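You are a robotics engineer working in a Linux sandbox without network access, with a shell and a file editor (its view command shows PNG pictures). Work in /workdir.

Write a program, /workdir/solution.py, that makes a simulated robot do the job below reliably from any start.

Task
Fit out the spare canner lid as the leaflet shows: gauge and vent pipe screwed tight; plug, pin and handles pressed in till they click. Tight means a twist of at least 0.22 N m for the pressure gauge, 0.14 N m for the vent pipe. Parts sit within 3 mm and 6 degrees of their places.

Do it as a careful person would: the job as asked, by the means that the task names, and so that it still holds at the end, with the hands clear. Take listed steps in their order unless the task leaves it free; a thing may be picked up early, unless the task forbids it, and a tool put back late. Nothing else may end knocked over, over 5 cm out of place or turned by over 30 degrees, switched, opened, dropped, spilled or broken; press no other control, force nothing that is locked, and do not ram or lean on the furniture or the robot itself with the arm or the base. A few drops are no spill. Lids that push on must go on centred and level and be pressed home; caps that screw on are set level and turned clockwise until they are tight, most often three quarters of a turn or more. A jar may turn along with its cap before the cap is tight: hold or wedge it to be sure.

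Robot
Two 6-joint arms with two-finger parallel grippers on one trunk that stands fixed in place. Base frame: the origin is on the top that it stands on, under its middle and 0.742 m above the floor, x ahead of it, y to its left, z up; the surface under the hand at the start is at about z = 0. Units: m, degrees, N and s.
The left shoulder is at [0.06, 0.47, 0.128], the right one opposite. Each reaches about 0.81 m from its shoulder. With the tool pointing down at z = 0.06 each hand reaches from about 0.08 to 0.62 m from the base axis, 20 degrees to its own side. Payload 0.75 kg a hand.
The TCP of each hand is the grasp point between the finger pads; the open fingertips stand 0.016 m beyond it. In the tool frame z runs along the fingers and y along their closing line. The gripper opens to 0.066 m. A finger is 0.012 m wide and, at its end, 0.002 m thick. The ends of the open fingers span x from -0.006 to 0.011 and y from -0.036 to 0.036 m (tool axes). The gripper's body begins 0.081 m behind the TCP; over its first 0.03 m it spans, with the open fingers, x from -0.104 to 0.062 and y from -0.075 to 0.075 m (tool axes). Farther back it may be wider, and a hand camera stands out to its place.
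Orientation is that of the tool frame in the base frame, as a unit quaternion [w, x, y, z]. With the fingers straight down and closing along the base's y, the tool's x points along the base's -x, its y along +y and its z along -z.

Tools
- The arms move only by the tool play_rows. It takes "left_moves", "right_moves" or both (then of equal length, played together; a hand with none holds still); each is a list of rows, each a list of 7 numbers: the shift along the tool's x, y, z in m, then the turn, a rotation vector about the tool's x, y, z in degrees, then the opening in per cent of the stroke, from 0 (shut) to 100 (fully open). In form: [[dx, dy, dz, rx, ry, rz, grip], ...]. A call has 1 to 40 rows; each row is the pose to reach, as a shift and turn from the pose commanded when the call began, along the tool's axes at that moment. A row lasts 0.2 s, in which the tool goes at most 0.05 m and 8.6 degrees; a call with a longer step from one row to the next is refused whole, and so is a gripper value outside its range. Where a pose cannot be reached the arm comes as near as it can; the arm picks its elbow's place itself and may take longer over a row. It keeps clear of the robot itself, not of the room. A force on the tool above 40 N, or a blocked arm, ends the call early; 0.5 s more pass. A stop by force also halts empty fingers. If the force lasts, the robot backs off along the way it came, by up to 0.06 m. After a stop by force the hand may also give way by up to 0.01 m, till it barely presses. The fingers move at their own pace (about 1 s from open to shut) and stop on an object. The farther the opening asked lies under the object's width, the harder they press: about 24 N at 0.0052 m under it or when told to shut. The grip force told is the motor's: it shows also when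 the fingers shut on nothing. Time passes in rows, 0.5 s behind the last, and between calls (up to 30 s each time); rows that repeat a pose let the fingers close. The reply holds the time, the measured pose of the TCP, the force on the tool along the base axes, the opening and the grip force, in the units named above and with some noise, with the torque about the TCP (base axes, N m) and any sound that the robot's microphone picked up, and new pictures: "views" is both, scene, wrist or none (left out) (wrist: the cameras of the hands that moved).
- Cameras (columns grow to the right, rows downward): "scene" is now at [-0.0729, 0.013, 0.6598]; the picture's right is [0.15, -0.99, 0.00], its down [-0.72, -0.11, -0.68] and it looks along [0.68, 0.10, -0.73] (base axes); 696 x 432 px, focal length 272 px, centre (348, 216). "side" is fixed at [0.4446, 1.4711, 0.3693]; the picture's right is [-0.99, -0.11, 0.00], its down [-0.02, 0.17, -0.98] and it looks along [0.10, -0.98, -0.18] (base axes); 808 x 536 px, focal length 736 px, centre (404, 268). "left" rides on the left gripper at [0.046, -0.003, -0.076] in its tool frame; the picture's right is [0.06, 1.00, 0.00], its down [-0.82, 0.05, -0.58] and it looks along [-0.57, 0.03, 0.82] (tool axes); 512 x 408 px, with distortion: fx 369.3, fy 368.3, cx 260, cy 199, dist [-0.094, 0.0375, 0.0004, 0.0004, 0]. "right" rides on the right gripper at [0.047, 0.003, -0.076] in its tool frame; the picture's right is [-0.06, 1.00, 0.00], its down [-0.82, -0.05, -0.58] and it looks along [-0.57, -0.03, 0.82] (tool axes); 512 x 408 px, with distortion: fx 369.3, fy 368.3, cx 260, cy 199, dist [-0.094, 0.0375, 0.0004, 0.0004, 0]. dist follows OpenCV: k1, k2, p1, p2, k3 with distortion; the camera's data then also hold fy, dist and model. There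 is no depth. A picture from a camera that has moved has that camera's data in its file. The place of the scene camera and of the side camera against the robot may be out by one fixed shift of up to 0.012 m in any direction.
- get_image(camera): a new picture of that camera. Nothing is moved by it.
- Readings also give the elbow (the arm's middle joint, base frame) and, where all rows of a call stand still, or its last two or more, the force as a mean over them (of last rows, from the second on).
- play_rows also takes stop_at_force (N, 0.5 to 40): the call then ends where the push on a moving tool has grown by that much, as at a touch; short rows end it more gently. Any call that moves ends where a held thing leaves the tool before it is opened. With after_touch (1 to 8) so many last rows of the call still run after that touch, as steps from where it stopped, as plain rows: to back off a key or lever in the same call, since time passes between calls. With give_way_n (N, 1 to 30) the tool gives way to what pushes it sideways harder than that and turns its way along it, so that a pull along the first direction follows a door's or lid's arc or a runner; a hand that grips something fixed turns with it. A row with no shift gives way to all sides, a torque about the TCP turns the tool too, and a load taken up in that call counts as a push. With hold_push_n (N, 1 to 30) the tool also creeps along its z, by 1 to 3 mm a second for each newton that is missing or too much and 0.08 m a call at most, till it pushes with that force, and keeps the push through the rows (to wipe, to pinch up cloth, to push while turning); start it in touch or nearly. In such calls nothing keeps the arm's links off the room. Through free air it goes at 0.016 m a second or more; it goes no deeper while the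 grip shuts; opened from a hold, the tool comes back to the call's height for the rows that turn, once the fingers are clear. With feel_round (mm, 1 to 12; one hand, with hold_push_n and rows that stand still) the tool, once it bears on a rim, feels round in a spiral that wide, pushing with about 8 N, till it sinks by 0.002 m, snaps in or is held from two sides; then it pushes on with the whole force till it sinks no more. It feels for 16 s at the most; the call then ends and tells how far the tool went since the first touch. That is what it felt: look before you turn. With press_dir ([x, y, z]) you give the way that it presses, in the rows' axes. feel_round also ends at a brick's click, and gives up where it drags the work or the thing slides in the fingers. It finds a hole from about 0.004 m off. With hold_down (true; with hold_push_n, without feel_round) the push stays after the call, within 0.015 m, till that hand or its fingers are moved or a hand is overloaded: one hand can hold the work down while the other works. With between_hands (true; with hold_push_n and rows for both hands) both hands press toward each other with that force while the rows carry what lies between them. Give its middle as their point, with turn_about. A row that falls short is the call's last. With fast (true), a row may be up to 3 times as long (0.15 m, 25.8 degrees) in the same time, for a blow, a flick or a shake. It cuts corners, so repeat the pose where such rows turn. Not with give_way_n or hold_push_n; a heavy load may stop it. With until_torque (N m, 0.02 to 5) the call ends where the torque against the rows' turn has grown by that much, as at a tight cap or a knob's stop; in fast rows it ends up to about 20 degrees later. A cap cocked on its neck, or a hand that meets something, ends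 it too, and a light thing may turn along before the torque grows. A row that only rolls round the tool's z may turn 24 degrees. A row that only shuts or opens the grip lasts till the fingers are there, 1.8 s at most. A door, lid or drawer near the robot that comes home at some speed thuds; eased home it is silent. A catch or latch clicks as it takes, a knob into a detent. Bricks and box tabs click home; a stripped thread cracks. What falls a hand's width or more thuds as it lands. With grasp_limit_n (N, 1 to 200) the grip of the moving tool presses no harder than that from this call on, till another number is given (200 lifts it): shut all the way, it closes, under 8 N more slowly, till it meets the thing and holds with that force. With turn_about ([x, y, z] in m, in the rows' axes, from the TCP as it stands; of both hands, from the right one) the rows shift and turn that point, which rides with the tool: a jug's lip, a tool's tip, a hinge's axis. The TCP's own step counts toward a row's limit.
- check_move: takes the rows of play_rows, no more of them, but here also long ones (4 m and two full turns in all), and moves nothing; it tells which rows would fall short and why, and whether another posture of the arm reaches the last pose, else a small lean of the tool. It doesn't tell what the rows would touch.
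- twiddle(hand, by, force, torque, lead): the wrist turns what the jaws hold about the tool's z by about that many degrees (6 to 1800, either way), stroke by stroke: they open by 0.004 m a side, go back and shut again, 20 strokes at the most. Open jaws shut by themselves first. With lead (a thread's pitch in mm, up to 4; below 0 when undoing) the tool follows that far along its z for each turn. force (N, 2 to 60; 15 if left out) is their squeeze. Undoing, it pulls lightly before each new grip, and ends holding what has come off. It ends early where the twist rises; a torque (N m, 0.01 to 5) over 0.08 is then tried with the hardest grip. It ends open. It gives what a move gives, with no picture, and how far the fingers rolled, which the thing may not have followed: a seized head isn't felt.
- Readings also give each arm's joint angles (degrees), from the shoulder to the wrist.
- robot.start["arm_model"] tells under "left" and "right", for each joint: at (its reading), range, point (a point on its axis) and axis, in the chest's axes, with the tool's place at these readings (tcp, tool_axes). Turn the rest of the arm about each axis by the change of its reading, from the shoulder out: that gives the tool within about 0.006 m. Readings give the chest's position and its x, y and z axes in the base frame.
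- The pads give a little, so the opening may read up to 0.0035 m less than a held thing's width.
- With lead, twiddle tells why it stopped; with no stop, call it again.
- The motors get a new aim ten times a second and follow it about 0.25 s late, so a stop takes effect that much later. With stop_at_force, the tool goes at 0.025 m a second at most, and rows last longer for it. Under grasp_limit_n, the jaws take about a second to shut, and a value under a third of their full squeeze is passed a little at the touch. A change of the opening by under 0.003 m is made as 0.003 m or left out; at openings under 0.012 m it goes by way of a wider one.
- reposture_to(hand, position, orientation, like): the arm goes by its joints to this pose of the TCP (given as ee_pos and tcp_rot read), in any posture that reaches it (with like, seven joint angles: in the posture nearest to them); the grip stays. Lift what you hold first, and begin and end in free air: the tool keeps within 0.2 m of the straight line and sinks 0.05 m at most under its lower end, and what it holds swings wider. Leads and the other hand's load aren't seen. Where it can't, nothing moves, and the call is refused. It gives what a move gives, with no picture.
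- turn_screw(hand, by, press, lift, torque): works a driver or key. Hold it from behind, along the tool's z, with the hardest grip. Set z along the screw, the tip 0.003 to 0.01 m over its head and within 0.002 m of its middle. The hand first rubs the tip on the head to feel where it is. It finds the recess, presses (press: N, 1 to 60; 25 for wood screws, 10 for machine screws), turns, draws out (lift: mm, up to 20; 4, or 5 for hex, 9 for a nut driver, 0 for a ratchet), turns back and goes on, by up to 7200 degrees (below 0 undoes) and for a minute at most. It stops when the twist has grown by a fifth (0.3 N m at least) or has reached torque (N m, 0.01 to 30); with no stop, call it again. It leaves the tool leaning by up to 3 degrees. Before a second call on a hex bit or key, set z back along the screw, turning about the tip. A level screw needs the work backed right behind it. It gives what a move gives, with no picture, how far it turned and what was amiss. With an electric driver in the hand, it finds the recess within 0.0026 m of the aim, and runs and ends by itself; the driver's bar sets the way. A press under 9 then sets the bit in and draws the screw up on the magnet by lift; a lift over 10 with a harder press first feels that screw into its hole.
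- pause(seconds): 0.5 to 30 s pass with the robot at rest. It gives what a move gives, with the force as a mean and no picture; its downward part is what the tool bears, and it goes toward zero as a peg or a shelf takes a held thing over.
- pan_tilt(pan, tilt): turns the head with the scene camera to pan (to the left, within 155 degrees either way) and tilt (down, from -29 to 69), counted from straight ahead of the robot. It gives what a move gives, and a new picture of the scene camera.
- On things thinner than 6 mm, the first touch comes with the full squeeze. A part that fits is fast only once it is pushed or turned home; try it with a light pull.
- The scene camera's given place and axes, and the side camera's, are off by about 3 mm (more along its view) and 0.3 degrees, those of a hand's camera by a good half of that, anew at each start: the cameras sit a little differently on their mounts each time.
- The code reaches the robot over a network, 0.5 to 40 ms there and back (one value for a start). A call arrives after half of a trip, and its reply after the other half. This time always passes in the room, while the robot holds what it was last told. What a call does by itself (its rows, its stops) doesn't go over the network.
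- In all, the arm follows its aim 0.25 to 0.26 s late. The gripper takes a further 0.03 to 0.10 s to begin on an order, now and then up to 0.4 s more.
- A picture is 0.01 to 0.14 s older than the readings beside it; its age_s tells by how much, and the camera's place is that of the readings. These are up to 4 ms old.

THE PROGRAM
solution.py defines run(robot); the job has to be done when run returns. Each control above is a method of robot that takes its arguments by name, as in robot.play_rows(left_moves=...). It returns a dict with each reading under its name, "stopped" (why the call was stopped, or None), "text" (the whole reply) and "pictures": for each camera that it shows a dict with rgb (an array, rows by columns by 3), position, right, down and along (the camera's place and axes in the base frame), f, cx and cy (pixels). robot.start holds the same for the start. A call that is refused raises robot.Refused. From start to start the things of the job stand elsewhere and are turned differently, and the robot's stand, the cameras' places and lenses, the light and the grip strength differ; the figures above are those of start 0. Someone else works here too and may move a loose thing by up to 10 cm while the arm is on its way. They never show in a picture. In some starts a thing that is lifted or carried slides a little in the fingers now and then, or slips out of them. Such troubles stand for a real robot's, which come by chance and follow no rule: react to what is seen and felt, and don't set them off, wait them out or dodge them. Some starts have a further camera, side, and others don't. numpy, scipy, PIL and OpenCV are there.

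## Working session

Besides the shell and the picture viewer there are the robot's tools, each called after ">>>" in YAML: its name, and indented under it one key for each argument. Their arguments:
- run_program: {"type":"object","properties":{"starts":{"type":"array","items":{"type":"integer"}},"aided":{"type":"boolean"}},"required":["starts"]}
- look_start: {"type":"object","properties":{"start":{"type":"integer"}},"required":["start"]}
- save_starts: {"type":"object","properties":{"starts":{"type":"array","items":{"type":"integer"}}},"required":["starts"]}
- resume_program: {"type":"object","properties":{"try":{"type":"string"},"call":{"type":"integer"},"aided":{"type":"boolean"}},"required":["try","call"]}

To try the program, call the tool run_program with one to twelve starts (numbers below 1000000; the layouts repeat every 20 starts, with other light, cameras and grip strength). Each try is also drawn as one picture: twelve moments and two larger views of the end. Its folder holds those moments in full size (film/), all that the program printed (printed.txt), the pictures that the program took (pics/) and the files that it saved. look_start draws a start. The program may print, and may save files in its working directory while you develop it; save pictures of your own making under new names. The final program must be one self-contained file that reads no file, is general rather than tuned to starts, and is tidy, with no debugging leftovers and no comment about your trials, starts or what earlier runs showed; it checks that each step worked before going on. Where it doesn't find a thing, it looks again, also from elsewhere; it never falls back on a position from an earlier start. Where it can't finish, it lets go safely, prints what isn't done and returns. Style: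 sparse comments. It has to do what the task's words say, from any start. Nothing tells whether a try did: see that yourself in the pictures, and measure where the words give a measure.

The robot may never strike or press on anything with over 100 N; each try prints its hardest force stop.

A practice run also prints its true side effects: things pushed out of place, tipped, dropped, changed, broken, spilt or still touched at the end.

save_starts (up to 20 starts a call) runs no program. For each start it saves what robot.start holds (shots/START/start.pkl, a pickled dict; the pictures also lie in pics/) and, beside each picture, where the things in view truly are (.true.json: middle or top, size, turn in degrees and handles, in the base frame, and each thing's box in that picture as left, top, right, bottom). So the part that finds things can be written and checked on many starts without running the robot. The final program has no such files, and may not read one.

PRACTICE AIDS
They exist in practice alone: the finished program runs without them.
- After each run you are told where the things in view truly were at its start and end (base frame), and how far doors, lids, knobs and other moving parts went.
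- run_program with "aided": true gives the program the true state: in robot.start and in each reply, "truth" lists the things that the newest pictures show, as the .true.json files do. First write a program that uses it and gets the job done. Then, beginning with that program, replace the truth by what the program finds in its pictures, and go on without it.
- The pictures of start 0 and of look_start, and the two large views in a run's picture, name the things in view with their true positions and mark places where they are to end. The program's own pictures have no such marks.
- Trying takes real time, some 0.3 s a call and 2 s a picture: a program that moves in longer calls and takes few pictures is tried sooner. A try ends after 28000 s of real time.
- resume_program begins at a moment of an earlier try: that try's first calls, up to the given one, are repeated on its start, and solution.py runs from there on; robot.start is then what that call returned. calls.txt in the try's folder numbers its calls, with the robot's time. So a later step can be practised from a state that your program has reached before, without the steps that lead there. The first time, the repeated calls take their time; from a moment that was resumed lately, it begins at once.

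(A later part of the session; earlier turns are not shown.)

```bash
cd /workdir; sed -n 1,45p src/c_vision.py; cat src/d_arm.py
```

```text
# ---------------------------------------------------------------- pictures

FINGER = np.array([[-22.9, 6.0, -44.4], [-1.1, -0.1, 15.2], [8.9, 0.15, 16.4], [16.9, 21.3, -27.1]]) * MM


class View:
    """One picture of a hand's camera; its pose follows the arm's current calibration."""

    def __init__(self, arm, picture):
        self.arm, self.q, self.gap, self.rgb = arm, arm.q.copy(), arm.gap, picture['rgb']
        self.focal = np.array([picture['f'], picture.get('fy', picture['f'])])
        self.centre = np.array([picture['cx'], picture['cy']])
        self.dist = picture.get('dist', np.zeros(5))
        self.size = np.array(self.rgb.shape[1::-1])
        self.smooth = cv2.GaussianBlur(self.rgb.astype(np.float32), (0, 0), 0.7)
        self.mean = cv2.GaussianBlur(self.smooth, (0, 0), 2.5) + 14
        self.free = self.past_fingers()
        self.maps = {}

    @property
    def T(self):
        return self.arm.camera(self.q)

    def project(self, points):
        k1, k2, p1, p2, _ = self.dist
        n = points[..., :2] / np.maximum(points[..., 2:], MM)
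        x, y, r2 = n[..., :1], n[..., 1:], (n * n).sum(-1, keepdims=True)
        skew = np.concatenate([2 * p1 * x * y + p2 * (r2 + 2 * x * x),
                               2 * p2 * x * y + p1 * (r2 + 2 * y * y)], -1)
        return (n * (1 + k1 * r2 + k2 * r2 * r2) + skew) * self.focal + self.centre

    def pixels(self, points):
        return self.project(apply(inv(self.T), points))

    def lookup(self, table, uv):
        u, v = np.moveaxis(np.clip(np.rint(uv), 0, self.size - 1).astype(int), -1, 0)
        return table[..., v, u]

    def finger(self, sign, mount):
        """Corners of a finger's outline in the camera's frame."""
        return apply(inv(mount), (FINGER + Y * self.gap / 2) * [1, sign, 1])

    def past_fingers(self):
        mask = np.ones(self.rgb.shape[:2], np.uint8)
        for sign in (1, -1):
# ---------------------------------------------------------------- arms

LINKS = np.array([[0, 0, 0], [0, 0, 0], [0.0595, 0, 0.3], [0, 0, 0.2], [0, 0, 0.1], [0, 0, 0.1997]])
AXES = np.array([Z, Y, Y, Z, Y, Z])
LOW, HIGH = rad([-175, -104, 2, -175, -105, -175]), rad([175, 70, 178, 175, 126, 175])
MASSES = [(1, (0.02, 0, 0.2), 0.8), (2, (0, 0, 0.1), 0.35), (3, (0, 0, 0.05), 0.4),
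          (4, (0, 0, 0.05), 0.12), (5, (-0.005, 0, -0.115), 0.6)]
SAG = rad([0, 0.155, 0.11, 0.6, 0.5, 0])
DEAD_BAND = rad([0.22, 0.57, 0.42, 0.17, 0.12, 0.33])
STIFFNESS = np.array([43, 265, 227, 10.4, 37, 10.4])
STROKE, ROLL = 0.066, np.eye(6)[5]


def frames(q):
    """The frame after each joint, from the shoulder; the last one is the tool's."""
    links = (pose(rot(axis * value), link) for link, axis, value in zip(LINKS, AXES, q))
    return list(itertools.accumulate(links, np.matmul))


def jacobian(q, point=(0, 0, 0)):
    chain = frames(q)
    tip = apply(chain[-1], point)
    axes = np.array([T[:3, :3] @ axis for T, axis in zip(chain, AXES)])
    return np.c_[np.cross(axes, tip - np.array(chain)[:, :3, 3]), axes].T


def sag(q):
    chain = frames(q)
    torque = [sum(np.cross(apply(chain[i], at) - chain[j][:3, 3], -9.8 * kg * Z)
                  for i, at, kg in MASSES if i >= j) @ chain[j][:3, :3] @ AXES[j] for j in range(6)]
    return SAG * torque


def joints_for(T, flipped=False):
    wrist = T[:3, 3] - LINKS[5, 2] * T[:3, 2]
    upper, fore, far = norm(LINKS[2]), LINKS[3, 2] + LINKS[4, 2], norm(wrist)
    if not 0.1 < far < upper + fore:
        return None
    bend = np.arctan2(LINKS[2, 0], LINKS[2, 2])
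    waist = np.arctan2(wrist[1], wrist[0])
    shoulder = (np.arctan2(np.hypot(*wrist[:2]), wrist[2]) - bend
                - np.arccos((upper ** 2 + far ** 2 - fore ** 2) / (2 * upper * far)))
    elbow = np.arccos((far ** 2 - upper ** 2 - fore ** 2) / (2 * upper * fore)) + bend
    M, s = (rot(Z * waist) @ rot(Y * (shoulder + elbow))).T @ T[:3, :3], -1 if flipped else 1
    return np.array([waist, shoulder, elbow, np.arctan2(s * M[1, 2], s * M[0, 2]),
                     s * np.arccos(np.clip(M[2, 2], -1, 1)), np.arctan2(s * M[2, 1], -s * M[2, 0])])


def facing(yaw=0.0, pitch=0.0):
    """Fingers down and the camera looking toward yaw; pitch swings the fingers that way."""
    return spin(Z, yaw) @ spin(Y, 180 - pitch)


class Arm:
    """One arm: its readings, its calibration against the lid, and moves that allow for friction."""

    def __init__(self, robot, side):
        self.robot, self.side, self.sign = robot, side, 1 if side == 'left' else -1
        start = robot.start
        self.shoulder = shift(np.add(start['chest position'], start['arm_model'][side]['point'][1]))
        self.clicks, self.surveys, self.sight = 0, 0, None
        self.parking = rad([-10 * self.sign, -25, 95, 0, 105, 0])
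        self.read(start)
        picture = start['pictures'][side]
        self.nominal_mount = pose(inv(frames(self.q)[-1])[:3, :3] @ self.camera_axes(picture),
                                  (0.0464, -0.0028 * self.sign, -0.0761))
        self.home = shift((-0.3, 0, 0)) @ self.shoulder
        self.sightings, self.finger_info, self.finger_pull = [], np.zeros((6, 6)), np.zeros(6)
        self.adopt(np.zeros(18))
        self.opening, self.trim = STROKE, np.zeros(6)
        self.lose_aim()

    @staticmethod
    def camera_axes(picture):
        axes = np.array([picture['right'], picture['down'], picture['along']]).T
        return Rotation.from_matrix(axes).as_matrix()

    def read(self, reply):
        self.reply, side = reply, self.side
        R = Rotation.from_quat(np.roll(reply[side + '_tcp_rot'], -1)).as_matrix()
        if side in reply.get('pictures', {}) and hasattr(self, 'nominal_mount'):
            R = self.camera_axes(reply['pictures'][side]) @ self.nominal_mount[:3, :3].T
        told = rad(np.delete(reply[side + '_joint angles'], 2)) * np.where(AXES[:, 2], -self.sign, 1)
        q = joints_for(inv(self.shoulder) @ pose(R, reply[side + '_ee_pos']), told[4] < 0)
        self.q = told if q is None or np.abs(q - told).max() > rad(3) else q
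        self.gap = reply[side + '_finger_gap']
        self.force = np.array(reply[side + '_contact_force'])
        self.clicks += any(word in str(reply.get('heard')) for word in ('snap', 'click'))
        self.torque = -R[:, 2] @ reply[side + '_wrist_torque']

    def adopt(self, errors):
        self.errors = errors
        self.base, self.offset = self.home @ twist(errors[:6]), errors[6:12]
        self.mount = twist(errors[12:]) @ self.nominal_mount

    def tool(self, q=None):
        return self.base @ frames((self.q if q is None else q) + self.offset)[-1]

    def camera(self, q):
        return self.tool(q) @ self.mount

    def joints(self, T, margin=4):
        q = joints_for(inv(self.base) @ T)
        if q is None:
            return None
        q = q - self.offset
        inside = (q > LOW + rad(margin)).all() and (q < HIGH - rad(margin)).all()
        return q if inside and q[2] > rad(24 + margin) and q[4] > rad(8 + margin) else None

    def calibrate(self, view, fit):
        """Add a sighting of the lid; refit stand, joint offsets and camera mount to all of them."""
        seen = inv(view.T) @ fit.T
        doubt = 4 * np.linalg.inv(fit.info + spread(30, 10)) + np.linalg.inv(spread(0.4, 0.15))
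        self.sightings.append((view.q, seen, np.linalg.cholesky(np.linalg.inv(doubt)).T))
        prior = np.r_[np.diag(spread((100, 100, 2.5), (0.2, 0.2, 10))), rad([0.5, 1, 1, 2.5, 2.5, 2.5]) ** -2,
                      np.diag(spread(2, 0.2))]
        prior = np.diag(prior)
        prior[12:, 12:] += self.finger_info
        centre = np.linalg.solve(prior, np.r_[np.zeros(12), self.finger_pull])

        def misfit(errors):
            self.adopt(errors)
            return np.concatenate([W @ untwist(inv(self.camera(q) @ M)) for q, M, W in self.sightings])

        x = self.errors
        for _ in range(4):
            r = misfit(x)
            J = np.array([misfit(x + step) - r for step in np.eye(18) * 1e-6]).T / 1e-6
            weight = np.repeat(1 / (1 + (r.reshape(-1, 6) ** 2).sum(1) / 30), 6) if _ > 1 else np.ones(len(r))
            x = x - np.linalg.solve(J.T @ (J * weight[:, None]) + prior, J.T @ (weight * r) + prior @ (x - centre))
        self.adopt(x)

    def rows(self, aims):
        back = inv(frames(self.aim)[-1])
        steps = np.array([untwist(back @ frames(aim)[-1]) for aim in aims])
        rows = np.c_[steps[:, :3], deg(steps[:, 3:]), np.full(len(steps), 100 * self.opening / STROKE)]
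        return {self.side + '_moves': rows.tolist()}

    def may_go(self, q):
        """Asks the robot whether it would let the arm go there, with a little to spare."""
        aims = [*np.linspace(self.aim, q - sag(q), 8)[1:], q - sag(q) + rad([0, 0, 0.8, 0, 0, 0])]
        (name, rows), = self.rows(aims).items()
        for before, row in zip(rows, rows[1:]):
            if norm(np.subtract(row, before)[3:6]) > 180:
                row[3:6] = np.multiply(row[3:6], 1 - 360 / norm(row[3:6])).tolist()
        text = self.robot.check_move(**{name: rows})['text']
        note('may', q=q, side=self.side, text=text)  #D
        return str(len(rows)) not in text.split('(')[0]

    def play(self, aims, may_stop=False, **options):
        """Send joint aims as rows; tells whether the call stopped early."""
        steps, aim = [], self.aim
        for goal in aims:
            step = untwist(inv(frames(aim)[-1]) @ frames(goal)[-1])
            n = 1 + int(max(norm(step[:3]) / 0.035, norm(step[3:]) / rad(7.5), np.abs(goal - aim).max() / rad(9)))
            steps += list(np.linspace(aim, goal, 1 + (n if (goal - aim)[:5].any() else 1))[1:])
            aim = goal
        for k in range(0, len(steps), 40):
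            self.read(self.robot.play_rows(**self.rows(steps[k:k + 40]), **options))
            self.aim = steps[k:k + 40][-1]
            if 'out of reach' in self.reply['text'] and np.abs(self.q - self.aim).max() > rad(5):
                self.lose_aim()
                raise Trouble('the arm fell short')
            if self.reply['stopped']:
                self.lose_aim()
                if may_stop:
                    return True
                raise Trouble(self.reply['stopped'])
        return False

    def lose_aim(self):
        self.wind, self.goal = np.zeros(6), self.q
        self.aim = self.q - sag(self.q) + self.trim

    def anchor(self):
        """In free air: take up where the joints have come to rest against their aim."""
        ideal = self.q - sag(self.q) + self.wind
        self.goal, self.trim = self.q, np.clip(self.aim - ideal, -rad(0.6), rad(0.6))
        self.aim = ideal + self.trim

    def follow(self, path, touching=False):
        """Move through joint positions, leading each joint by its sag and its friction."""
        if not touching:
            self.anchor()
        fading, aims = 0.5 ** (min(1, np.abs(path[-1] - self.goal).max()) / len(path)), []
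        for q in path:
            self.wind = np.clip(self.wind + 4 * (q - self.goal), -DEAD_BAND, DEAD_BAND)
            self.goal, self.trim = q, self.trim * fading
            aims.append(q - sag(q) + self.wind + self.trim)
        self.play(aims + aims[-1:])

    def relax(self):
        """Stop pressing on whatever the hand touches."""
        self.wind, self.goal = np.zeros(6), self.q
        self.play(np.linspace(self.aim, self.q - sag(self.q) + self.trim, 4)[1:], may_stop=True)

    def swing(self, *stops):
        """Move by the joints through some positions, easing in and out."""
        stops = np.array([self.q, *stops])
        way = np.r_[0, np.cumsum(np.abs(np.diff(stops, axis=0) * [1, 1, 1, 0.7, 0.7, 0.5]).max(1) + 1e-9)]
        n = int(way[-1] / rad(3)) + 2
        ease = way[-1] * (1 - np.cos(np.pi * np.arange(1, n + 1) / n)) / 2
        self.follow(np.array([np.interp(ease, way, joint) for joint in stops.T]).T)

    def slide(self, T, step=0.012, touching=False):
        """Move the tool along a straight line."""
        start = self.tool(self.goal if touching else self.q)
        change = untwist(inv(start) @ T)
        n = int(max(norm(change[:3]) / step, norm(change[3:]) / rad(4))) + 1
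        path = [self.joints(between(start, T, k / n), margin=0) for k in range(1, n + 1)]
        if any(q is None for q in path) or np.abs(np.diff([self.q] + path, axis=0)).max() > 1:
            raise Trouble('out of reach')
        self.follow(path, touching)

    def settle(self, T, point=(0, 0, 0), within=(0.4, 0.4, 1.0), tilt=1.0, tries=14):
        """Nudge the joints until the tool's point is within so many mm of where T has it."""
        tolerance = np.r_[np.multiply(within, MM), rad([tilt] * 3)]
        for _ in range(tries):
            now = self.tool()
            error = np.r_[apply(T, point) - apply(now, point), rotvec(T[:3, :3] @ now[:3, :3].T)] / tolerance
            self.anchor()
            if norm(error[:2]) < 1 and np.abs(error[2:]).max() < 1:
                return True
            J = np.kron(np.eye(2), self.base[:3, :3]) @ jacobian(self.q + self.offset, point) / tolerance[:, None]
            grain = rad([0.08, 0.2, 0.15, 0.3, 0.25, 0.5])
            options = []
            for used in map(np.array, itertools.product((False, True), repeat=6)):
                dq = np.zeros(6)
                A = J[:, used]
                dq[used] = np.linalg.solve(A.T @ A + np.diag(0.02 / grain[used] ** 2), A.T @ error)
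                noise = 0.2 * (np.array([0.1, 0.15, 0.15, 0.1, 0.1, 0.1]) * rad(1) * norm(J, axis=0))[used] ** 2
                options.append((norm(J @ dq - error) ** 2 + noise.sum() + 9 * (not used.any()), dq))
            dq = np.clip(min(options, key=lambda option: option[0])[1], -0.03, 0.03)
            wind = np.where(dq == 0, 0.7 * self.wind, np.clip(self.wind + 12 * dq, -0.8 * DEAD_BAND, 0.8 * DEAD_BAND))
            wind = np.where(dq * self.wind > 0, np.sign(dq) * np.maximum(np.abs(wind), np.abs(self.wind)), wind)
            change, self.wind = 0.8 * dq + wind - self.wind, wind
            self.play([self.aim + change * t for t in (0.6, 1)])
        return False

    def roll(self, to, pace, **options):
        """Turn the last joint alone, to so many degrees."""
        way = rad(to) - self.aim[5]
        n = int(abs(way) / rad(pace)) + 1
        self.wind[5] = np.sign(way) * DEAD_BAND[5]
        return self.play([self.aim + ROLL * way * min(k / n, 1) for k in range(1, n + 2)], **options)

    def push(self, force, **options):
        """Creep straight down until the tool bears with this force."""
        down = -frames(self.aim)[-1][2, :3]
        stopped = self.play([self.aim] * 3, may_stop=True, hold_push_n=force, press_dir=down.tolist(), **options)
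        self.lose_aim()
        return stopped

    def bear(self, force, point):
        """Lead the soft joints by just so much that the tool's point presses straight down."""
        lead = -force * jacobian(self.goal, point)[2] / STIFFNESS
        return self.play([self.goal - sag(self.goal) + self.wind + self.trim + lead] * 3, may_stop=True)

    def feel(self):
        """Feel round for a hole. The robot's aim wanders meanwhile, and only a stop brings it back."""
        if not self.push(8, feel_round=4):
            self.play([self.aim + rad([0, 0.8, 0, 0, 0, 0])], may_stop=True, stop_at_force=0.5)
        self.push(1)

    def look(self):
        self.play([self.aim], views='wrist')
        return View(self, self.reply['pictures'][self.side])

    def fingers(self, opening):
        if opening != self.opening:
            self.opening = opening
            self.play([self.aim] * 2, may_stop=True, grasp_limit_n=200)

    def holds(self):
        return self.opening == 0 and self.gap > 3 * MM

    def aimed_at(self, point, yaw, pitch, distance):
        """The tool pose from which the camera has a point in the clear part of its picture."""
        T = facing(yaw, pitch)
        camera = T @ self.mount
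        return shift(point - unit(camera[:3, 2] - 0.12 * camera[:3, 1]) * distance - camera[:3, 3]) @ T
```

```bash
cd /workdir; sed -n 1,330p src/f_job.py
```

```text
# ---------------------------------------------------------------- the job

class Wrench:
    """A hand that stands over a part on its stud and turns it, stroke by stroke, with the last joint."""

    def __init__(self, job, arm, part):
        self.arm, self.part, kind = arm, part, part.kind
        grasp = part.grasp = Grasp(kind, 0, 0, 0, 4.5 if kind.round else 13)
        grasp.opening = grasp.width + 9 * MM if kind.round else STROKE
        postures = [q for q in (arm.joints(part.T @ spin(Z, a) @ grasp.T) for a in (0, 180)) if q is not None]
        if not postures:
            raise Trouble('out of reach')
        self.posture, self.square, planner = postures[0][:5], deg(postures[0][5]), Planner(job, arm, part)
        runs = itertools.groupby(range(-168, 169, 4), lambda roll: planner.room([self.over(roll)], grasp.opening) > 3.5 * MM)
        window = max((list(run) for free, run in runs if free), key=len, default=[])
        if len(window) < (5 if kind.round else 55):
            raise Trouble('no room to turn it')
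        self.low, self.high = window[0], window[-1]
        say('window', self.low, self.high)  #D
        arm.fingers(grasp.opening)
        job.go(arm, arm.joints(self.over(self.first_roll(), 0.042), margin=0))
        arm.slide(self.over(self.first_roll(), 0.022), step=0.006)

    def over(self, roll, height=0.0):
        return shift(Z * height) @ self.arm.tool(np.r_[self.posture, rad(roll)])

    def first_roll(self):
        return self.low + (0 if self.part.kind.round else (self.square - self.low) % 180)

    def take_hold(self, roll):
        arm, grasp = self.arm, self.part.grasp
        if abs(deg(arm.q[5]) - roll) > 3 or not arm.opening:
            arm.fingers(grasp.opening)
            if not self.part.kind.round:
                arm.slide(self.over(deg(arm.q[5]), 0.022), step=0.008)
            arm.roll(roll, 20)
        if (arm.tool() - self.over(roll))[2, 3] > 4 * MM:
            arm.slide(self.over(roll), step=0.004)
        arm.settle(self.over(roll), within=(0.8, 0.8, 1), tilt=2, tries=5)
        arm.fingers(0)
        self.square = deg(arm.q[5])
        if not grasp.fits(arm.gap):
            raise Trouble('missed')

    def turned(self):
        by = deg(self.arm.q[5]) - self.square
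        self.part.T, self.square = self.part.T @ spin(Z, -by), self.square + by
        return by

    def tighten(self):
        """The joint's own friction shows in the torque, so a good deal more than needed is asked for."""
        arm, needed = self.arm, self.part.kind.torque
        total, wanted, least = 0, 1.5 * needed + 0.1, needed + 0.11
        while total < 1500:
            self.take_hold(self.first_roll())
            stopped = arm.roll(self.high, 7, may_stop=True, until_torque=needed + 0.07)
            most = arm.torque
            for _ in range(5 * stopped):
                if most > wanted or arm.aim[5] > rad(self.high + 2) or not arm.holds():
                    break
                arm.play([arm.aim + ROLL * rad(2)] * 2)
                most = max(most, arm.torque)
                say('    step', deg(arm.q[5]), arm.torque)  #D
            total += max(self.turned(), 20)
            say('  stroke', total, arm.tool()[:3, 3] * 1e3, most, arm.gap * 1e3)  #D
            if not self.part.grasp.fits(arm.gap):
                raise Trouble('the fingers slid off')
            if most > wanted:
                return
            if most > least:
                wanted = max(wanted - 0.025, least)
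        raise Trouble('it does not get tight')


class Job:
    def __init__(self, robot):
        self.faults = Trouble, robot.Refused
        self.arms = {side: Arm(robot, side) for side in ('left', 'right')}
        self.lid, self.leaflet = np.eye(4), behind_leaflet(12, 70)
        self.weight = Part(WEIGHT, 'left', (0, 72, 73.2))
        self.parts = [Part(WASHER, 'right', (0, 0, 56.4), holder=(100, -310, 22)),
                      Part(GAUGE, 'right', (0, 0, 60.4)),
                      Part(VENT, 'left', (0, 72, 55.3), holder=(110, 235, 32)),
                      self.weight,
                      Part(RING, 'left', (0, 72, 77.3), holder=(25, 235, 23.5)),
                      Part(RING, 'left', (0, 72, 84.3), holder=(25, 320, 23.5)),
                      Part(PLUG, 'right', (0, -72, 54.4)),
                      Part(PIN, 'right', (-72, 0, 54.3)),
                      Part(HANDLE, 'left', (0, 160.4, 28.2)),
                      Part(HANDLE, 'right', (0, -160.4, 28.2))]

    # the scene, and getting about in it

    def other(self, arm):
        return self.arms['right' if arm.side == 'left' else 'left']

    def clicks(self):
        return sum(arm.clicks for arm in self.arms.values())

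    def known(self, without=None):
        solids = BOARD + HOLDERS + placed(LID, self.lid) + [s for arm in self.arms.values() for s in stand_solids(arm)]
        return solids + [solid for part in self.parts if part is not without for solid in part.solids()]

    def scene(self, arm, without=None):
        """Everything that this arm has to keep clear of."""
        return self.known(without) + self.leaflet + arm_solids(self.other(arm))

    def seat(self, part):
        seat = self.lid @ part.seat
        if part.kind is RING and self.weight.done:
            seat[:2, 3] = self.weight.middle()[:2]
        return seat

    def on_seat(self, part):
        """The part on its seat, turned as it is now."""
        return self.seat(part) @ spin(Z, yaw_of(inv(self.seat(part)) @ part.T))

    def on_ground(self, points):
        """Where the middles of small parts would be, under these points."""
        ground = BOARD + [solid for solid in placed(LID, self.lid) if solid.half[0] > 0.025]
        return lifted(points * [1, 1, 0] + Z * 0.012, ground) + Z * 0.008

    def go(self, arm, q, held=None):
        load = np.zeros((0, 3)) if held is None else apply(held.in_hand, held.kind.hull[::3])
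        stops = None if q is None else Planner(self, arm, held).route(q, load)
        if stops is None:
            raise Trouble('no free way')
        arm.swing(*stops)

    def park(self, arm):
        if np.abs(arm.q - arm.parking).max() > rad(4):
            self.go(arm, arm.parking)

    def use(self, side):
        self.park(self.other(self.arms[side]))
        return self.arms[side]

    def use_nearer(self, part):
        part.side = min(self.arms, key=lambda side: norm(self.arms[side].base[:3, 3] - part.middle()))
        return self.use(part.side)

    # looking

    def calibrate(self, arm):
        g = arm.sign
        plan = [((0, 0.04 * g, 0.04), -60 * g, -5, 0.33), ((0, 0.06 * g, 0.04), -10 * g, -15, 0.25),
                ((0, 0.16 * g, 0.03), 10 * g, 10, 0.24), ((0, 0.06 * g, 0.04), -75 * g, 25, 0.24),
                ((0, 0.07 * g, 0.04), -120 * g, -15, 0.23), ((0, 0.14 * g, 0.03), -170 * g, 0, 0.25)]
        for point, yaw, pitch, distance in plan * 2:
            q = arm.joints(arm.aimed_at(np.array(point), yaw, pitch, distance if arm.sightings else 0.33))
            if q is None or len(arm.sightings) == len(plan):
                continue
            arm.swing(q)
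            view = arm.look()
            if not arm.sightings:
                arm.sight, (arm.finger_info, arm.finger_pull) = view, view.mount_from_fingers()
            fit = locate(LID, view, *((0.02, 3) if arm.sightings else (0.13, 12)))
            note_view('cal', view, quality=fit.quality)  #D
            if fit.quality > 0.42:
                arm.calibrate(view, fit)
        arm.swing(arm.parking)
        if len(arm.sightings) < 3:
            raise Trouble('cannot find the lid')

    def find_leaflet(self):
        """Parts may lie close beside the leaflet; until its corner is seen it gets a wide berth."""
        views, known = self.look_round(self.use('right'), np.array([0.19, 0, 0.03]), 0.1), self.known()
        fits = [Fit(LEAFLET, on_table(locate(LEAFLET, view, 0.048, 3, known).T), views,
                    spread((10, 10, 0.3), (0.05, 0.05, 2)), (16, 10, 6, 4, 3, 2), known) for view in views]
        fit = max(fits, key=lambda fit: fit.quality, default=None)
        say('leaflet', fit and fit.quality, fit and fit.count, fit and apply(fit.T, (0.19, 0.01, 0)) * 1e3)  #D
        if fit and fit.quality > 0.6 and fit.count > 150:
            self.leaflet = placed(behind_leaflet(6, 8), fit.T)

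    def recognise(self, part, views, spot, expected=()):
        """The best fit of a part near a spot; its quality counts colour and support too."""
        kind, known = part.kind, self.known(part)
        twins = [other.middle() for other in self.parts if other.kind is kind and other is not part and other.T is not None]
        guesses = expected or search(kind, views, spot, known)
        if kind in (HANDLE, PLUG, PIN) and not expected:
            head = kind.grips[0][0]
            guesses += [T @ head @ spin(X, 180) @ inv(head) for T in guesses[:3]]
        reaches = (10, 8, 6, 4, 3, 2, 2) if kind.radius > 0.03 else (6, 4, 3, 2, 2)
        fits = [Fit(kind.shape, T, views, spread(8, 15), reaches, known, slop=1) for T in guesses]
        for fit in fits:
            fit.T = tidy(kind, fit.T)
            middle = apply(fit.T, kind.middle)
            apart = [norm(middle - twin) for twin in twins] + [solid.distance(middle) for solid in self.leaflet]
            fit.quality = merit(kind, fit, views, known) * (min(apart) > 3.5 * MM)
        return max(fits, key=lambda fit: fit.quality)

    def survey(self, side, wanted, more):
        """Look over one side from above; every loose part there gets leads to where it may lie."""
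        arm = self.use(side)
        more = more if arm.surveys else 0

        def area(step):
            grid = itertools.product(np.arange(-0.225 - more, 0.255 + more, step), np.arange(0.015 - more, 0.47 + more, step))
            spots = self.on_ground(np.array([(x, y * arm.sign, 0) for x, y in grid]))
            clear = np.min([solid.distance(spots) for solid in self.leaflet + stand_solids(arm)], 0) > 0.015
            return spots[clear & (np.hypot(*spots.T[:2]) > (0 if more else 0.145))]

        views, spots = [], area(0.004)
        for q in Planner(self, arm).overviews(area(0.03), (0, 30, 15, 45)[arm.surveys % 4]):
            stops = Planner(self, arm).route(q)
            if stops:
                arm.swing(*stops)
                arm.fingers(STROKE)
                views.append(arm.look())
                note_view('survey', views[-1])  #D
        arm.surveys += 1
        loose = [part for part in self.parts if part is wanted or part.side == side and not part.placed]
        for part in loose:
            part.leads, part.T = part.holder if part.T is None else [part.middle()], None
        if wanted.tried:
            wanted.leads = wanted.leads + wanted.falls + [apply(self.seat(wanted), wanted.kind.middle)]
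        for part in sorted(loose, key=lambda part: (CLEAREST_FIRST.index(part.kind), part is wanted)):
            self.sight(part, views, spots)

    def suspects(self, part, views, spots):
        """Its leads, then things of its sort beside the known ones, then on top of those."""
        known, stands = self.known(), [solid for arm in self.arms.values() for solid in stand_solids(arm)]
        small = [solid for solid in known if solid.half[0] < 0.08] + stands
        yield from part.leads
        yield from blobs(part.kind, views, [view.silhouette(small) for view in views], spots, 3 + len(part.duds) // 3)
        masks = [view.lines(known) | view.silhouette(stands + self.leaflet) for view in views]
        yield from blobs(part.kind, views, masks, spots, 5 + len(part.duds) // 3)

    def sight(self, part, views, spots):
        kind, fits, seen = part.kind, [], []
        for spot in self.suspects(part, views, spots):
            near = [view for view in views if view.shows(spot)]
            if not near or any(norm(spot - other) < 0.3 * kind.radius for other in seen):
                continue
            near.sort(key=lambda view: norm(view.T[:3, 3] - spot) - view.shows(spot + kind.hull[::5] - kind.middle).mean())
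            seen.append(spot)
            fit = self.recognise(part, near[:3], spot)
            fit.quality *= 0.8 ** sum(norm(apply(fit.T, kind.middle) - dud) < 0.02 for dud in part.duds)
            say('  suspect', kind.name, spot * 1e3, len(near), fit.quality, apply(fit.T, kind.middle) * 1e3)  #D
            fits.append(fit)
            if len(near) > 1 and fit.quality > 0.7:
                break
        fits = sorted((fit for fit in fits if fit.quality > 0.38), key=lambda fit: -fit.quality)[:3]
        part.T, part.leads = fits[0].T if fits else None, [apply(fit.T, kind.middle) for fit in fits]
        say('sight', kind.name, np.array([fit.quality for fit in fits]), part.T is not None and part.middle() * 1e3)  #D

    def look_round(self, arm, spot, radius):
        views = []
        for stops in itertools.islice(Planner(self, arm).viewpoints(spot, radius), 3):
            arm.swing(*stops)
            arm.fingers(STROKE)
            views.append(arm.look())
            note_view('round', views[-1], point=spot)  #D
        return views

    def track_lid(self, views, reach=0.03):
        """The lid may slide on its board, and what is fitted to it goes along. Tells whether it was found."""
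        hiding = [solid for part in self.parts for solid in part.solids()]
        hiding += [solid for part in self.parts if part.in_hand is not None
                   for solid in placed(part.kind.shape, self.arms[part.side].tool() @ part.in_hand)]

        def fitted(T):
            return Fit(LID, T, views, spread((3, 3, 0.02), (0.01, 0.01, 1)), (8, 6, 4, 3, 2), hiding, slop=0.05, spacing=5)

        fits = [fitted(self.lid)]
        if fits[0].count < 50:
            return True
        if fits[0].quality < 0.52:
            fits += [fitted(on_table(locate(placed(LID, self.lid), view, reach, 15, hiding).T) @ self.lid) for view in views]
        fit = max(fits, key=lambda fit: fit.quality - np.abs(untwist(inv(self.lid) @ fit.T)) @ [1, 1, 0, 0, 0, 0.1] * 0.12 / reach)
        say('lid', np.array([f.quality for f in fits]), fit.count, fit.T, lid_truth(views[0].arm))  #D
        if fit.quality < 0.38 + 5 / (fit.count + 1):
            return False
        for part in self.parts:
            if part.done:
                part.T = fit.T @ inv(self.lid) @ part.T
        self.lid = fit.T
        return True

    def find_lid(self, arm, held=None):
        """Look for the lid from farther off."""
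        for yaw in (-60, -100, -20):
            self.go(arm, arm.joints(arm.aimed_at(np.array([0, 0.04 * arm.sign, 0.04]), yaw * arm.sign, -5, 0.33)), held)
            if self.track_lid([arm.look()], 0.12):
                return
        raise Trouble('cannot find the lid')

    def examine(self, part, spot, least=0.42):
        """Look at a spot closely from three sides; tells whether the part is there."""
        if abs(spot[1]) > 0.19:
            part.side = 'left' if spot[1] > 0 else 'right'
        views = self.look_round(self.use(part.side), spot, part.kind.radius)
        if len(views) < 2:
            return False
        fits = []
        if part.placed:
            if not self.track_lid(views):
                self.find_lid(self.arms[part.side])
            fits.append(self.recognise(part, views, spot, [part.T, self.on_seat(part)]))
        if not fits or fits[0].quality < 0.55:
            fits.append(self.recognise(part, views, spot))
        fit = max(fits, key=lambda fit: fit.quality)
        note('fit', T=fit.T, kind=part.kind.name, n=len(views))  #D
        say('examine', part.kind.name, len(views), np.array([f.quality for f in fits]), apply(fit.T, part.kind.middle) * 1e3, truth_of(self.arms[part.side], part, fit.T))  #D
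        if fit.quality < least:
            part.T, part.placed = None, False
            return False
        part.T, part.views = fit.T, views
        if part.kind is GAUGE and dial_side(fit.T, views) > 0:
            part.T = fit.T @ spin(Z, 180)
        for other in self.parts:
            if other is not part and other.T is not None and not other.done and norm(other.middle() - spot) < 0.04 + other.kind.radius:
                fit = self.recognise(other, views, other.middle())
                other.T = fit.T if fit.quality > 0.4 else None
        return True

    def find(self, part):
        """Find a part exactly: where it was last seen, else by looking over the table again."""
        own, far = part.side, self.other(self.arms[part.side]).side
        part.leads = ([] if part.T is None else [part.middle()]) + part.leads[1:]
        for side, more in ((None, 0), (own, 0.05), (own, 0.05), (far, 0.05), (own, 0.15), (far, 0.15), (own, 0.1)):
            if side:
                self.survey(side, part, more)
            while part.leads:
                part.duds.append(part.leads.pop(0))
                if self.examine(part, part.duds[-1], 0.42 if part.placed or more > 0.05 else 0.5):
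                    part.leads, part.duds = [], []
                    return
        raise Lost('cannot find the ' + part.kind.name)
```

```bash
cd /workdir; sed -n 330,640p src/f_job.py; cat dev/logger.py dev/drop.py
```

```text
    def seated(self, part, drop=None):
        off, drop = inv(self.seat(part)) @ part.T, part.kind.drop if drop is None else drop
        say('off', off, angle(off[:3, 2], Z)) if part.placed else 0  #D
        mm, degrees = (2.5, 5) if part.kind is WEIGHT else (3.8, 8)
        return (norm(off[:2, 3]) < mm * MM and -4 * MM < off[2, 3] < drop + 3.2 * MM
                and angle(off[:3, 2], Z) < degrees and (part.kind is not HANDLE or abs(off[1, 0]) < 0.12))

    # handling

    def pick(self, part, grasp):
        arm, kind = self.arms[part.side], part.kind
        part.tried.append(part.T @ grasp.T)
        arm.fingers(grasp.opening)
        self.go(arm, arm.joints(part.T @ grasp.T @ shift(-Z * 0.045)))
        view, known = arm.look(), self.known(part)
        alone = Fit(kind.shape, part.T, [view], spread(1.5, 2), (8, 6, 4, 3, 2), known)
        both = Fit(kind.shape, part.T, part.views + [view] * 2, spread(3, 5), others=known, slop=1.5)
        note_view('pre', view, T=alone.T, kind=kind.name)  #D
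        say('pre', alone.quality, alone.count, both.quality, inv(part.T) @ alone.T, inv(part.T) @ both.T)  #D
        if alone.count > 30 and (alone.quality < 0.3 or norm(apply(alone.T, kind.middle) - part.middle()) > 5 * MM):
            raise Trouble('it has moved')
        part.T, part.grasp = both.T, grasp
        at = part.T @ grasp.T
        arm.slide(at @ shift(-Z * 0.012), step=0.008)
        arm.settle(at @ shift(-Z * 0.012), grasp.pad, within=(1.2, 1.2, 2), tilt=1.5, tries=4)
        arm.slide(at, step=0.003)
        arm.settle(at, grasp.pad, within=(0.7, 0.7, 0.7), tries=6)
        part.taken_at, part.taken_from, part.clicks = arm.tool(), part.T, self.clicks()
        say('at', inv(at) @ arm.tool())  #D
        if norm(apply(part.taken_at, grasp.pad) - apply(at, grasp.pad)) > 3 * MM:
            raise Trouble('something is in the way')
        arm.fingers(0)
        say('grip', inv(at) @ arm.tool(), arm.gap * 1e3, grasp.width * 1e3, arm.reply[arm.side + '_grip_force'])  #D
        if not grasp.fits(arm.gap):
            raise Trouble('missed')
        arm.slide(shift(Z * 0.014) @ part.taken_at, step=0.005)
        if part.placed and (arm.tool() - part.taken_at)[2, 3] < 4 * MM:
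            raise Trouble('it is stuck')
        arm.slide(shift(Z * 0.035) @ part.taken_at, step=0.005)
        gripped = inv(part.taken_at) @ part.T
        part.in_hand, part.T, part.placed = gripped, None, False
        self.check_hold(part)
        if norm((part.in_hand - gripped) @ grasp.frame[:, 3]) > 6.5 * MM:
            raise Trouble('it is sliding out of the fingers')

    def check_hold(self, part):
        """See how the part sits in the fingers now. The pads keep it centred and square to them."""
        arm, grasp = self.arms[part.side], part.grasp
        view = arm.look()
        if not grasp.fits(arm.gap):
            raise Trouble('it slipped')
        held = part.in_hand @ grasp.frame
        held = shift(-Y * held[1, 3]) @ held @ pose(rot(rotvec(turn_onto(Y, held[1, :3])) * grasp.squared))
        shape, guess = placed(part.kind.shape, inv(grasp.frame)), arm.tool() @ held
        prior = spread((1.5, 0.3, 1.5), np.where(grasp.squared, 0.2, 3))
        ray = np.r_[unit(apply(inv(guess), view.T[:3, 3])), 0, 0, 0]

        def fitted(reach, x=0, z=0, pitch=0, depth=1.0):
            fit = Fit(shape, guess @ shift(np.array([x, 0, z]) * MM) @ spin(Y, pitch), [view],
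                      prior + np.outer(ray, ray) / (depth * MM) ** 2, (reach, min(reach, 6), 4, 3, 2))
            change = untwist(inv(guess) @ fit.T)
            return fit.quality - 8 * norm(change[:3]) - 12 * abs(change @ ray) - 0.2 * norm(change[3:]), fit

        fits = [fitted(reach, depth=depth) for reach in (4, 8, 16) for depth in (0.1, 1)]
        if max(fits, key=by_cost)[0] < 0.6:
            fits += [fitted(12, pitch=pitch) for pitch in (-24, -12, 12, 24)]
            fits += [fitted(12, x, z) for x, z in itertools.product((-5, 0, 5), repeat=2)]
        fit = max(fits, key=by_cost)[1]
        note('guess', held=held, frame=grasp.frame, squared=grasp.squared)  #D
        part.in_hand = inv(arm.tool()) @ (fit.T if fit.quality > 0.25 else guess) @ inv(grasp.frame)
        note_view('held', view, T=arm.tool() @ part.in_hand, kind=part.kind.name)  #D
        say('held', fit.quality, fit.count, inv(guess) @ fit.T, arm.gap * 1e3, truth_of(arm, part, arm.tool() @ part.in_hand))  #D
        return view

    def hover(self, part, places):
        """Bring a held part over the handiest of the places; returns that place and the view of it."""
        arm = self.arms[part.side]
        for _ in range(4):
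            grasp = copy.copy(part.grasp)
            grasp.T = inv(part.in_hand)
            place = Planner(self, arm, part).best_place(places, grasp, held=True)[1]
            if place is None:
                break
            self.go(arm, arm.joints(shift(Z * (part.kind.entry + 0.02)) @ place @ grasp.T, margin=0), part)
            view = self.check_hold(part)
            change = untwist(grasp.T @ part.in_hand)
            if norm(change[:3]) < 4 * MM and norm(change[3:]) < rad(5):
                return place, view
        raise Trouble('it sits badly in the fingers')

    def lower(self, part, target, gate):
        """Let a held part down, lined up exactly as it passes the gate; tells if it got through."""
        arm, entry, tip = self.arms[part.side], part.kind.entry, part.in_hand[:3, 3]

        def at(height):
            return shift(Z * height) @ target @ inv(part.in_hand)

        def height():
            return (arm.tool() @ part.in_hand - target)[2, 3]

        stages = [(entry + 4 * MM, 0.8)]
        if gate:
            stages += [(gate + 4 * MM, 0.6), (gate + 1.5 * MM, 0.45)][int(gate >= entry):]
        for h, within in stages:
            arm.slide(at(h), step=0.004)
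            arm.settle(at(h), tip, within=(within, within, 0.9), tries=8)
            say('  settled', inv(target) @ arm.tool() @ part.in_hand)  #D
        for h in np.linspace(h, -3 * MM if gate else -1.5 * MM, 2 + int(h / 0.003))[1:]:
            arm.slide(at(h), step=0.002, touching=True)
            say('  to', h * 1e3, inv(target) @ arm.tool() @ part.in_hand)  #D
            if height() < 0.8 * MM or height() - h > (4.5 if abs(height() - gate) < 2.5 * MM else 7) * MM:
                break
        arm.relax()
        through = max(3 * MM, gate - 6 * MM if not part.kind.finish else 0) if gate else 6 * MM
        if height() > through and gate and part.kind not in (WASHER, RING):
            arm.feel()
            say('  felt', inv(target) @ arm.tool() @ part.in_hand)  #D
        return height() < through

    def line_up(self, part, view, target):
        """The target as this hand's camera sees it now, or None if the lid has moved."""
        assembly = placed(LID, self.lid) + [solid for other in self.parts if other.done for solid in other.solids()]
        held = placed(part.kind.shape, view.arm.tool() @ part.in_hand)
        fit = Fit(assembly, np.eye(4), [view], spread(0.5, 0.15), others=held)
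        aside = (apply(fit.T, target[:3, 3]) - target[:3, 3]) * [1, 1, 0]
        say('aside', fit.quality, fit.count, aside * 1e3)  #D
        if fit.quality > 0.4 and fit.count > 60:
            return shift(aside) @ target
        before = self.seat(part)
        if not self.track_lid([view]):
            self.find_lid(view.arm, part)
            return None
        return target if norm((self.seat(part) - before)[:3, 3]) < 2 * MM else None

    def put(self, part, places):
        """Set a held part down in one of the places, or without any, on its seat."""
        arm, kind = self.arms[part.side], part.kind
        gate = 0 if places else kind.entry
        if gate and kind is RING:
            gate = (self.weight.T - self.seats(part)[0])[2, 3] + WEIGHT_SHOULDER
        for attempt in range(5):
            target, view = self.hover(part, places or self.seats(part))
            if gate:
                target = self.line_up(part, view, target)
                if target is None:
                    continue
                target = shift(apply(spin(Z, 100 * attempt), X) * 1.2 * MM * (attempt > 1)) @ target
            if self.lower(part, target, gate):
                part.T, part.in_hand, part.placed = arm.tool() @ part.in_hand, None, not places
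                return self.withdraw(arm, part.grasp.opening)
            arm.slide(shift(Z * (kind.entry + 0.02)) @ target @ inv(part.in_hand), step=0.004)
        raise Trouble('it does not go on')

    def withdraw(self, arm, opening):
        arm.fingers(opening)
        for way in (-arm.tool()[:3, 2], Z):
            with contextlib.suppress(*self.faults):
                return arm.slide(shift(way * 0.04) @ arm.tool(), step=0.006)

    def put_back(self, part):
        """Take a held part back to where it came from, or else let it down where it is."""
        arm = self.arms[part.side]
        was, now = (apply(T, part.kind.hull)[:, 2].min() for T in (part.taken_from, part.taken_at @ part.in_hand))
        back = shift(Z * max(was - now, 0)) @ part.taken_at
        try:
            if norm((arm.tool() - back)[:2, 3]) > 0.01:
                arm.slide(shift(Z * 0.02) @ arm.tool(), step=0.005)
                self.go(arm, arm.joints(shift(Z * 0.035) @ back, margin=0), part)
            arm.slide(shift(Z * MM) @ back, step=0.003)
        except self.faults:
            for _ in range(3 * arm.holds()):
                arm.push(2)
        arm.relax()
        part.T = arm.tool() @ part.in_hand

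    def recover(self, part):
        """After a mishap: put back what the hand still holds, let go and back off."""
        arm = self.arms[part.side]
        arm.relax()
        if part.in_hand is not None and arm.holds():
            self.put_back(part)
        elif part.in_hand is not None:
            part.falls = list(self.on_ground(apply(arm.tool() @ part.in_hand, [part.kind.middle])))
        part.in_hand = None
        if arm.holds() or Planner(self, arm).room([arm.tool()], STROKE) < 0.02:
            self.withdraw(arm, min(arm.gap + 12 * MM, STROKE) if arm.holds() else arm.opening)

    def press(self, part):
        """Press a part home with both fingertips side by side, harder and harder until it clicks."""
        arm, gap = self.use_nearer(part), 7 * MM
        planner, top = Planner(self, arm, part), apply(part.T, 2 * part.kind.middle)
        tools = [shift(top) @ facing(yaw) @ shift(-FINGERTIP) for yaw in range(0, 360, 20)]
        costs = [(planner.strain([T, shift(Z * 0.03) @ T]), T) for T in tools if planner.room([T], gap) > 4 * MM]
        at = min((option for option in costs if option[0] is not None), key=by_cost, default=(0, None))[1]
        if at is None:
            raise Trouble('no room to press it')
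        arm.fingers(gap)
        self.go(arm, arm.joints(shift(Z * 0.03) @ at))
        arm.slide(shift(Z * 3 * MM) @ at, step=0.006)
        arm.settle(shift(Z * 3 * MM) @ at, FINGERTIP, within=(0.7, 0.7, 1.2), tries=8)
        say('  over', inv(at) @ arm.tool(), arm.force, arm.gap * 1e3)  #D
        arm.slide(at, step=0.001, touching=True)
        say('  touch', inv(at) @ arm.tool(), arm.force, arm.gap * 1e3)  #D
        for force in range(4, 60, 4):
            stopped = arm.bear(force, FINGERTIP)
            say('  push', force, inv(at) @ arm.tool(), arm.force)  #D
            if stopped or self.clicks() > part.clicks or arm.force[2] > 31:
                break
        arm.relax()
        self.withdraw(arm, gap)
        if self.clicks() == part.clicks:
            raise Trouble('it does not click')

    def screw(self, part):
        """Turn a part that stands on its stud until it is tight, and see that it went down."""
        arm = self.use_nearer(part)
        part.T = self.on_seat(part)
        Wrench(self, arm, part).tighten()
        self.withdraw(arm, part.grasp.opening)
        if not (self.examine(part, part.middle()) and self.seated(part, drop=0)):
            raise Trouble('it is not screwed down')

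    def seats(self, part):
        """Where the part may be let go on the lid."""
        headings = (0, 180) if part.kind is HANDLE else range(0, 360, 15)
        if part.kind is GAUGE and part.turned_right:
            headings = [GAUGE_HEADING]
        return [shift(Z * part.kind.drop) @ self.seat(part) @ spin(Z, a) for a in headings]

    def move(self, part):
        """Take the part to its seat, or else to where it can be grasped better."""
        for side, cramped in itertools.product((part.side, self.other(self.arms[part.side]).side), (False, True)):
            planner = Planner(self, self.use(side), part, cramped)
            for part.turned_right in (True, False) if part.kind is GAUGE and len(part.tried) < 7 else (False,):
                grasp, places = planner.plan(self.seats(part))
                if grasp:
                    part.side = side
                    self.pick(part, grasp)
                    return self.put(part, places)
        part.duds, part.T, part.placed = [part.middle()], None, False
        raise Trouble('no way to grasp it')

    def fit_out(self, part):
        """Look at the part and do what it needs next, until it is fitted."""
        trouble = None
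        for _ in range(16):
            try:
                if trouble:
                    self.recover(part)
                    trouble = None
                self.find(part)
                if self.seated(part):
                    part.placed = True
                    if part.kind.finish:
                        getattr(self, part.kind.finish)(part)
                    part.done, part.views = True, []
                    return
                self.move(part)
            except self.faults as fault:
                trouble = fault
                say('TROUBLE', part.kind.name, fault)  #D
        if trouble:
            self.recover(part)
        raise Lost(f'could not fit the {part.kind.name}: {trouble or "it does not stay in its place"}')

    def inspect(self):
        """Look over the finished lid; a part that seems out of place is looked at closely."""
        for side in self.arms:
            arm = self.use(side)
            views = self.look_round(arm, np.array([0, 0.09 * arm.sign, 0.06]), 0.08)
            self.track_lid(views)
            for part in self.parts:
                if part.kind not in (WASHER, VENT) and (part.seat[1, 3] > 0) == (side == 'left'):
                    fit = self.recognise(part, views, part.middle(), [part.T])
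                    moved = norm(apply(fit.T, part.kind.middle) - part.middle())
                    say('inspect', part.kind.name, fit.quality, fit.count, inv(self.seat(part)) @ fit.T)  #D
                    if fit.quality < 0.35 or moved > 3 * MM:
                        part.done = self.examine(part, part.middle()) and self.seated(part)

    def run(self):
        for arm in self.arms.values():
            arm.swing(arm.parking)
        for arm in self.arms.values():
            self.calibrate(arm)
        self.find_leaflet()
        for _ in range(3):
            for part in self.parts:
                if not part.done:
                    mark(self, 'before %d' % self.parts.index(part))  #D
                    self.fit_out(part)
            mark(self, 'before 10')  #D
            self.inspect()
            if all(part.done for part in self.parts):
                return

    def stand_clear(self):
        """Put down whatever is held and take both hands away from the work."""
        for part in self.parts:
            if part.in_hand is not None:
                with contextlib.suppress(*self.faults):
                    self.recover(part)
        for arm, attempt in itertools.product(self.arms.values(), range(3)):
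            with contextlib.suppress(*self.faults):
                if arm.holds() or attempt and np.abs(arm.q - arm.parking).max() > rad(4):
                    arm.relax()
                    self.withdraw(arm, min(arm.gap + 12 * MM, STROKE))
                self.park(arm)
import pickle,time as _time
LOG=[]; CALLS=[0]; TRUTH={}; T0=_time.time()
np.set_printoptions(suppress=True,linewidth=250,precision=3)
def note(tag,**kw): LOG.append(dict(tag=tag,call=CALLS[0],**kw))
def note_view(tag,v,**kw):
    a=v.arm; p=a.reply['pictures'][a.side]
    note(tag,side=a.side,q=v.q,gap=v.gap,pic=p,truth=a.reply.get('truth'),errors=a.errors.copy(),t=a.reply['time_s'],**kw)
def fmt(x):
    if isinstance(x,np.ndarray) and x.shape==(4,4): return '['+' '.join('%.1f'%v for v in untwist(x)*[1e3,1e3,1e3,57.3,57.3,57.3])+']'
    if isinstance(x,np.ndarray): return '('+' '.join('%.2f'%v for v in x.ravel())+')'
    if isinstance(x,float): return '%.2f'%x
    return str(x)
_OUT=[]
def say(*a):
    line=' '.join(['%d|%.0f|%.0f'%(CALLS[0],_time.time()-T0,TRUTH.get('t',0)),*map(fmt,a)])
    if __name__=='core': print(line)
    else:
        if not _OUT: _OUT.append(open('log.txt','w'))
        print(line,file=_OUT[0],flush=True)
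        if a[0] in('TROUBLE','GAVE UP','ALL DONE','NOT DONE'): print(line[:90])
NAMES={'washer':'gauge washer','gauge':'pressure gauge','vent pipe':'vent pipe','weight':'regulator weight','ring':'weight ring','plug':'safety plug','pin':'lock pin','handle':'lid handle'}
def truth_of(arm,part,T):
    c=apply(T,part.kind.middle); ts=[t for t in arm.reply.get('truth') or [] if t['name']==NAMES[part.kind.name]]
    if not ts or 'lid' not in TRUTH: return ''
    t=min(ts,key=lambda t:norm(t['centre']-TRUTH['lid']-c)); return 'true-est %s tilt %s/%.1f yaw %s'%(fmt((t['centre']-TRUTH['lid']-c)*1e3),t['tilt'],angle(T[:3,2],Z),t['yaw'])
def lid_truth(arm):
    return ' '.join('true (%.0f %.0f) %.0f'%(*(np.array(t['centre'])-TRUTH['lid'])[:2]*1e3,t['yaw']+90) for t in arm.reply.get('truth') or [] if t['name']=='spare canner lid' and 'lid' in TRUTH)
LIMIT=3000
class Counting:
    def __init__(s,r): s.r=r; s.start=r.start; s.Refused=r.Refused
    def __getattr__(s,n):
        f=getattr(s.r,n)
        def g(*a,**k):
            CALLS[0]+=1; r=f(*a,**k)
            if isinstance(r,dict):
                TRUTH['t']=r.get('time_s',TRUTH.get('t',0))
                if r.get('time_s',0)>TRUTH.get('until',LIMIT) and not TRUTH.get('late'): TRUTH['late']=1; raise Lost('dev time limit')
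                if r.get('stopped'): say('  STOPPED',r['stopped'])
                for key in r:
                    if 'sound' in key or 'heard' in key: say('  SOUND',key,r[key])
            return r
        return g
def freeze(job):
    return dict(arms={s:{k:(v if k!='reply' else {a:b for a,b in v.items() if a!='pictures'}) for k,v in a.__dict__.items() if k not in('robot','sight')} for s,a in job.arms.items()},
      parts=[{k:v for k,v in p.__dict__.items() if k not in('kind','views','grasp')} for p in job.parts],truth=dict(TRUTH),call=CALLS[0],
      job={k:v for k,v in job.__dict__.items() if isinstance(v,np.ndarray)},leaflet=job.leaflet[0].T@inv(behind_leaflet(6,8)[0].T) if job.leaflet[0].half[1]<.25 else None)
MARKS={}
def mark(job,name): MARKS[name]=pickle.loads(pickle.dumps(freeze(job))); say('MARK',name)
def thaw(robot,run,name):
    d=pickle.load(open(f'/workdir/runs/{run}/log.pkl','rb')); m=d['marks'][name]; now=robot.start; robot.start=d['start']; job=Job(robot)
    for s,a in job.arms.items(): a.sight=View(a,d['start']['pictures'][s]); a.__dict__.update(m['arms'][s])
    for p,v in zip(job.parts,m['parts']): p.__dict__.update(v)
    job.__dict__.update(m.get('job',{})); TRUTH.update(m['truth']); CALLS[0]=m['call']
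    if m.get('leaflet') is not None: job.leaflet=placed(behind_leaflet(6,8),m['leaflet'])
    return job
def save_log(arms,start):
    pickle.dump(dict(log=LOG,start=start,errors={s:a.errors for s,a in arms.items()},marks=MARKS,trace=TRACE),open('log.pkl','wb'))
def seed_truth(job,robot):
    tr={}
    for t in robot.start['truth']: tr.setdefault(t['name'],[]).append(np.array(t['centre']))
    TRUTH['lid']=lid=tr['spare canner lid'][0]*[1,1,0]
    for p in job.parts:
        cs=tr.get(NAMES[p.kind.name],[])
        if p.kind is HANDLE: cs[:]=sorted(cs,key=lambda c:c[1]*(1 if p.side=='right' else -1))
        if cs: p.centre=cs.pop(0)-lid; p.T=shift(p.centre-p.kind.middle)
TRACE=[]
_play=Arm.play
def _traced(self,aims,**o):
    a0=self.aim.copy()
    try: return _play(self,aims,**o)
    finally: TRACE.append(dict(call=CALLS[0],side=self.side,a0=a0,a1=np.array(aims[-1]),q=self.q.copy(),F=self.force.copy(),M=self.torque,gap=self.gap,t=self.reply['time_s'],o=list(o),wind=self.wind.copy(),tool=self.tool(),n=len(aims)))
Arm.play=_traced
def seed_lid(robot):
    for t in robot.start.get('truth') or []:
        if t['name']=='spare canner lid': TRUTH['lid']=np.array(t['centre'])*[1,1,0]
_go=Job.go
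RNG=[None]
def _dropping(self,arm,q,held=None):
    if RNG[0] is None: RNG[0]=np.random.default_rng(int(abs(arm.robot.start['pictures']['left']['position'][0])*1e7)%100003)
    rng=RNG[0]
    if held is not None and q is not None and not hasattr(held,'dropped') and norm(arm.tool(q)[:2,3])<.2:
        held.dropped=True
        if rng.random()<.6:
            stops=Planner(self,arm,held).route(q,apply(held.in_hand, held.kind.hull[::3]))
            if stops:
                S=np.array([arm.q,*stops]); way=np.r_[0,np.cumsum(np.abs(np.diff(S,axis=0)[:,:5]).max(1)+1e-9)]; t=rng.uniform(.35,1)*way[-1]
                arm.swing(*S[1:][way[1:]<t],np.array([np.interp(t,way,j) for j in S.T]))
                say('DROP',held.kind.name,apply(arm.tool()@held.in_hand,held.kind.middle)*1e3)
                arm.fingers(min(arm.gap+.012,STROKE)); arm.fingers(0); raise Trouble('injected')
    return _go(self,arm,q,held)
Job.go=_dropping
```

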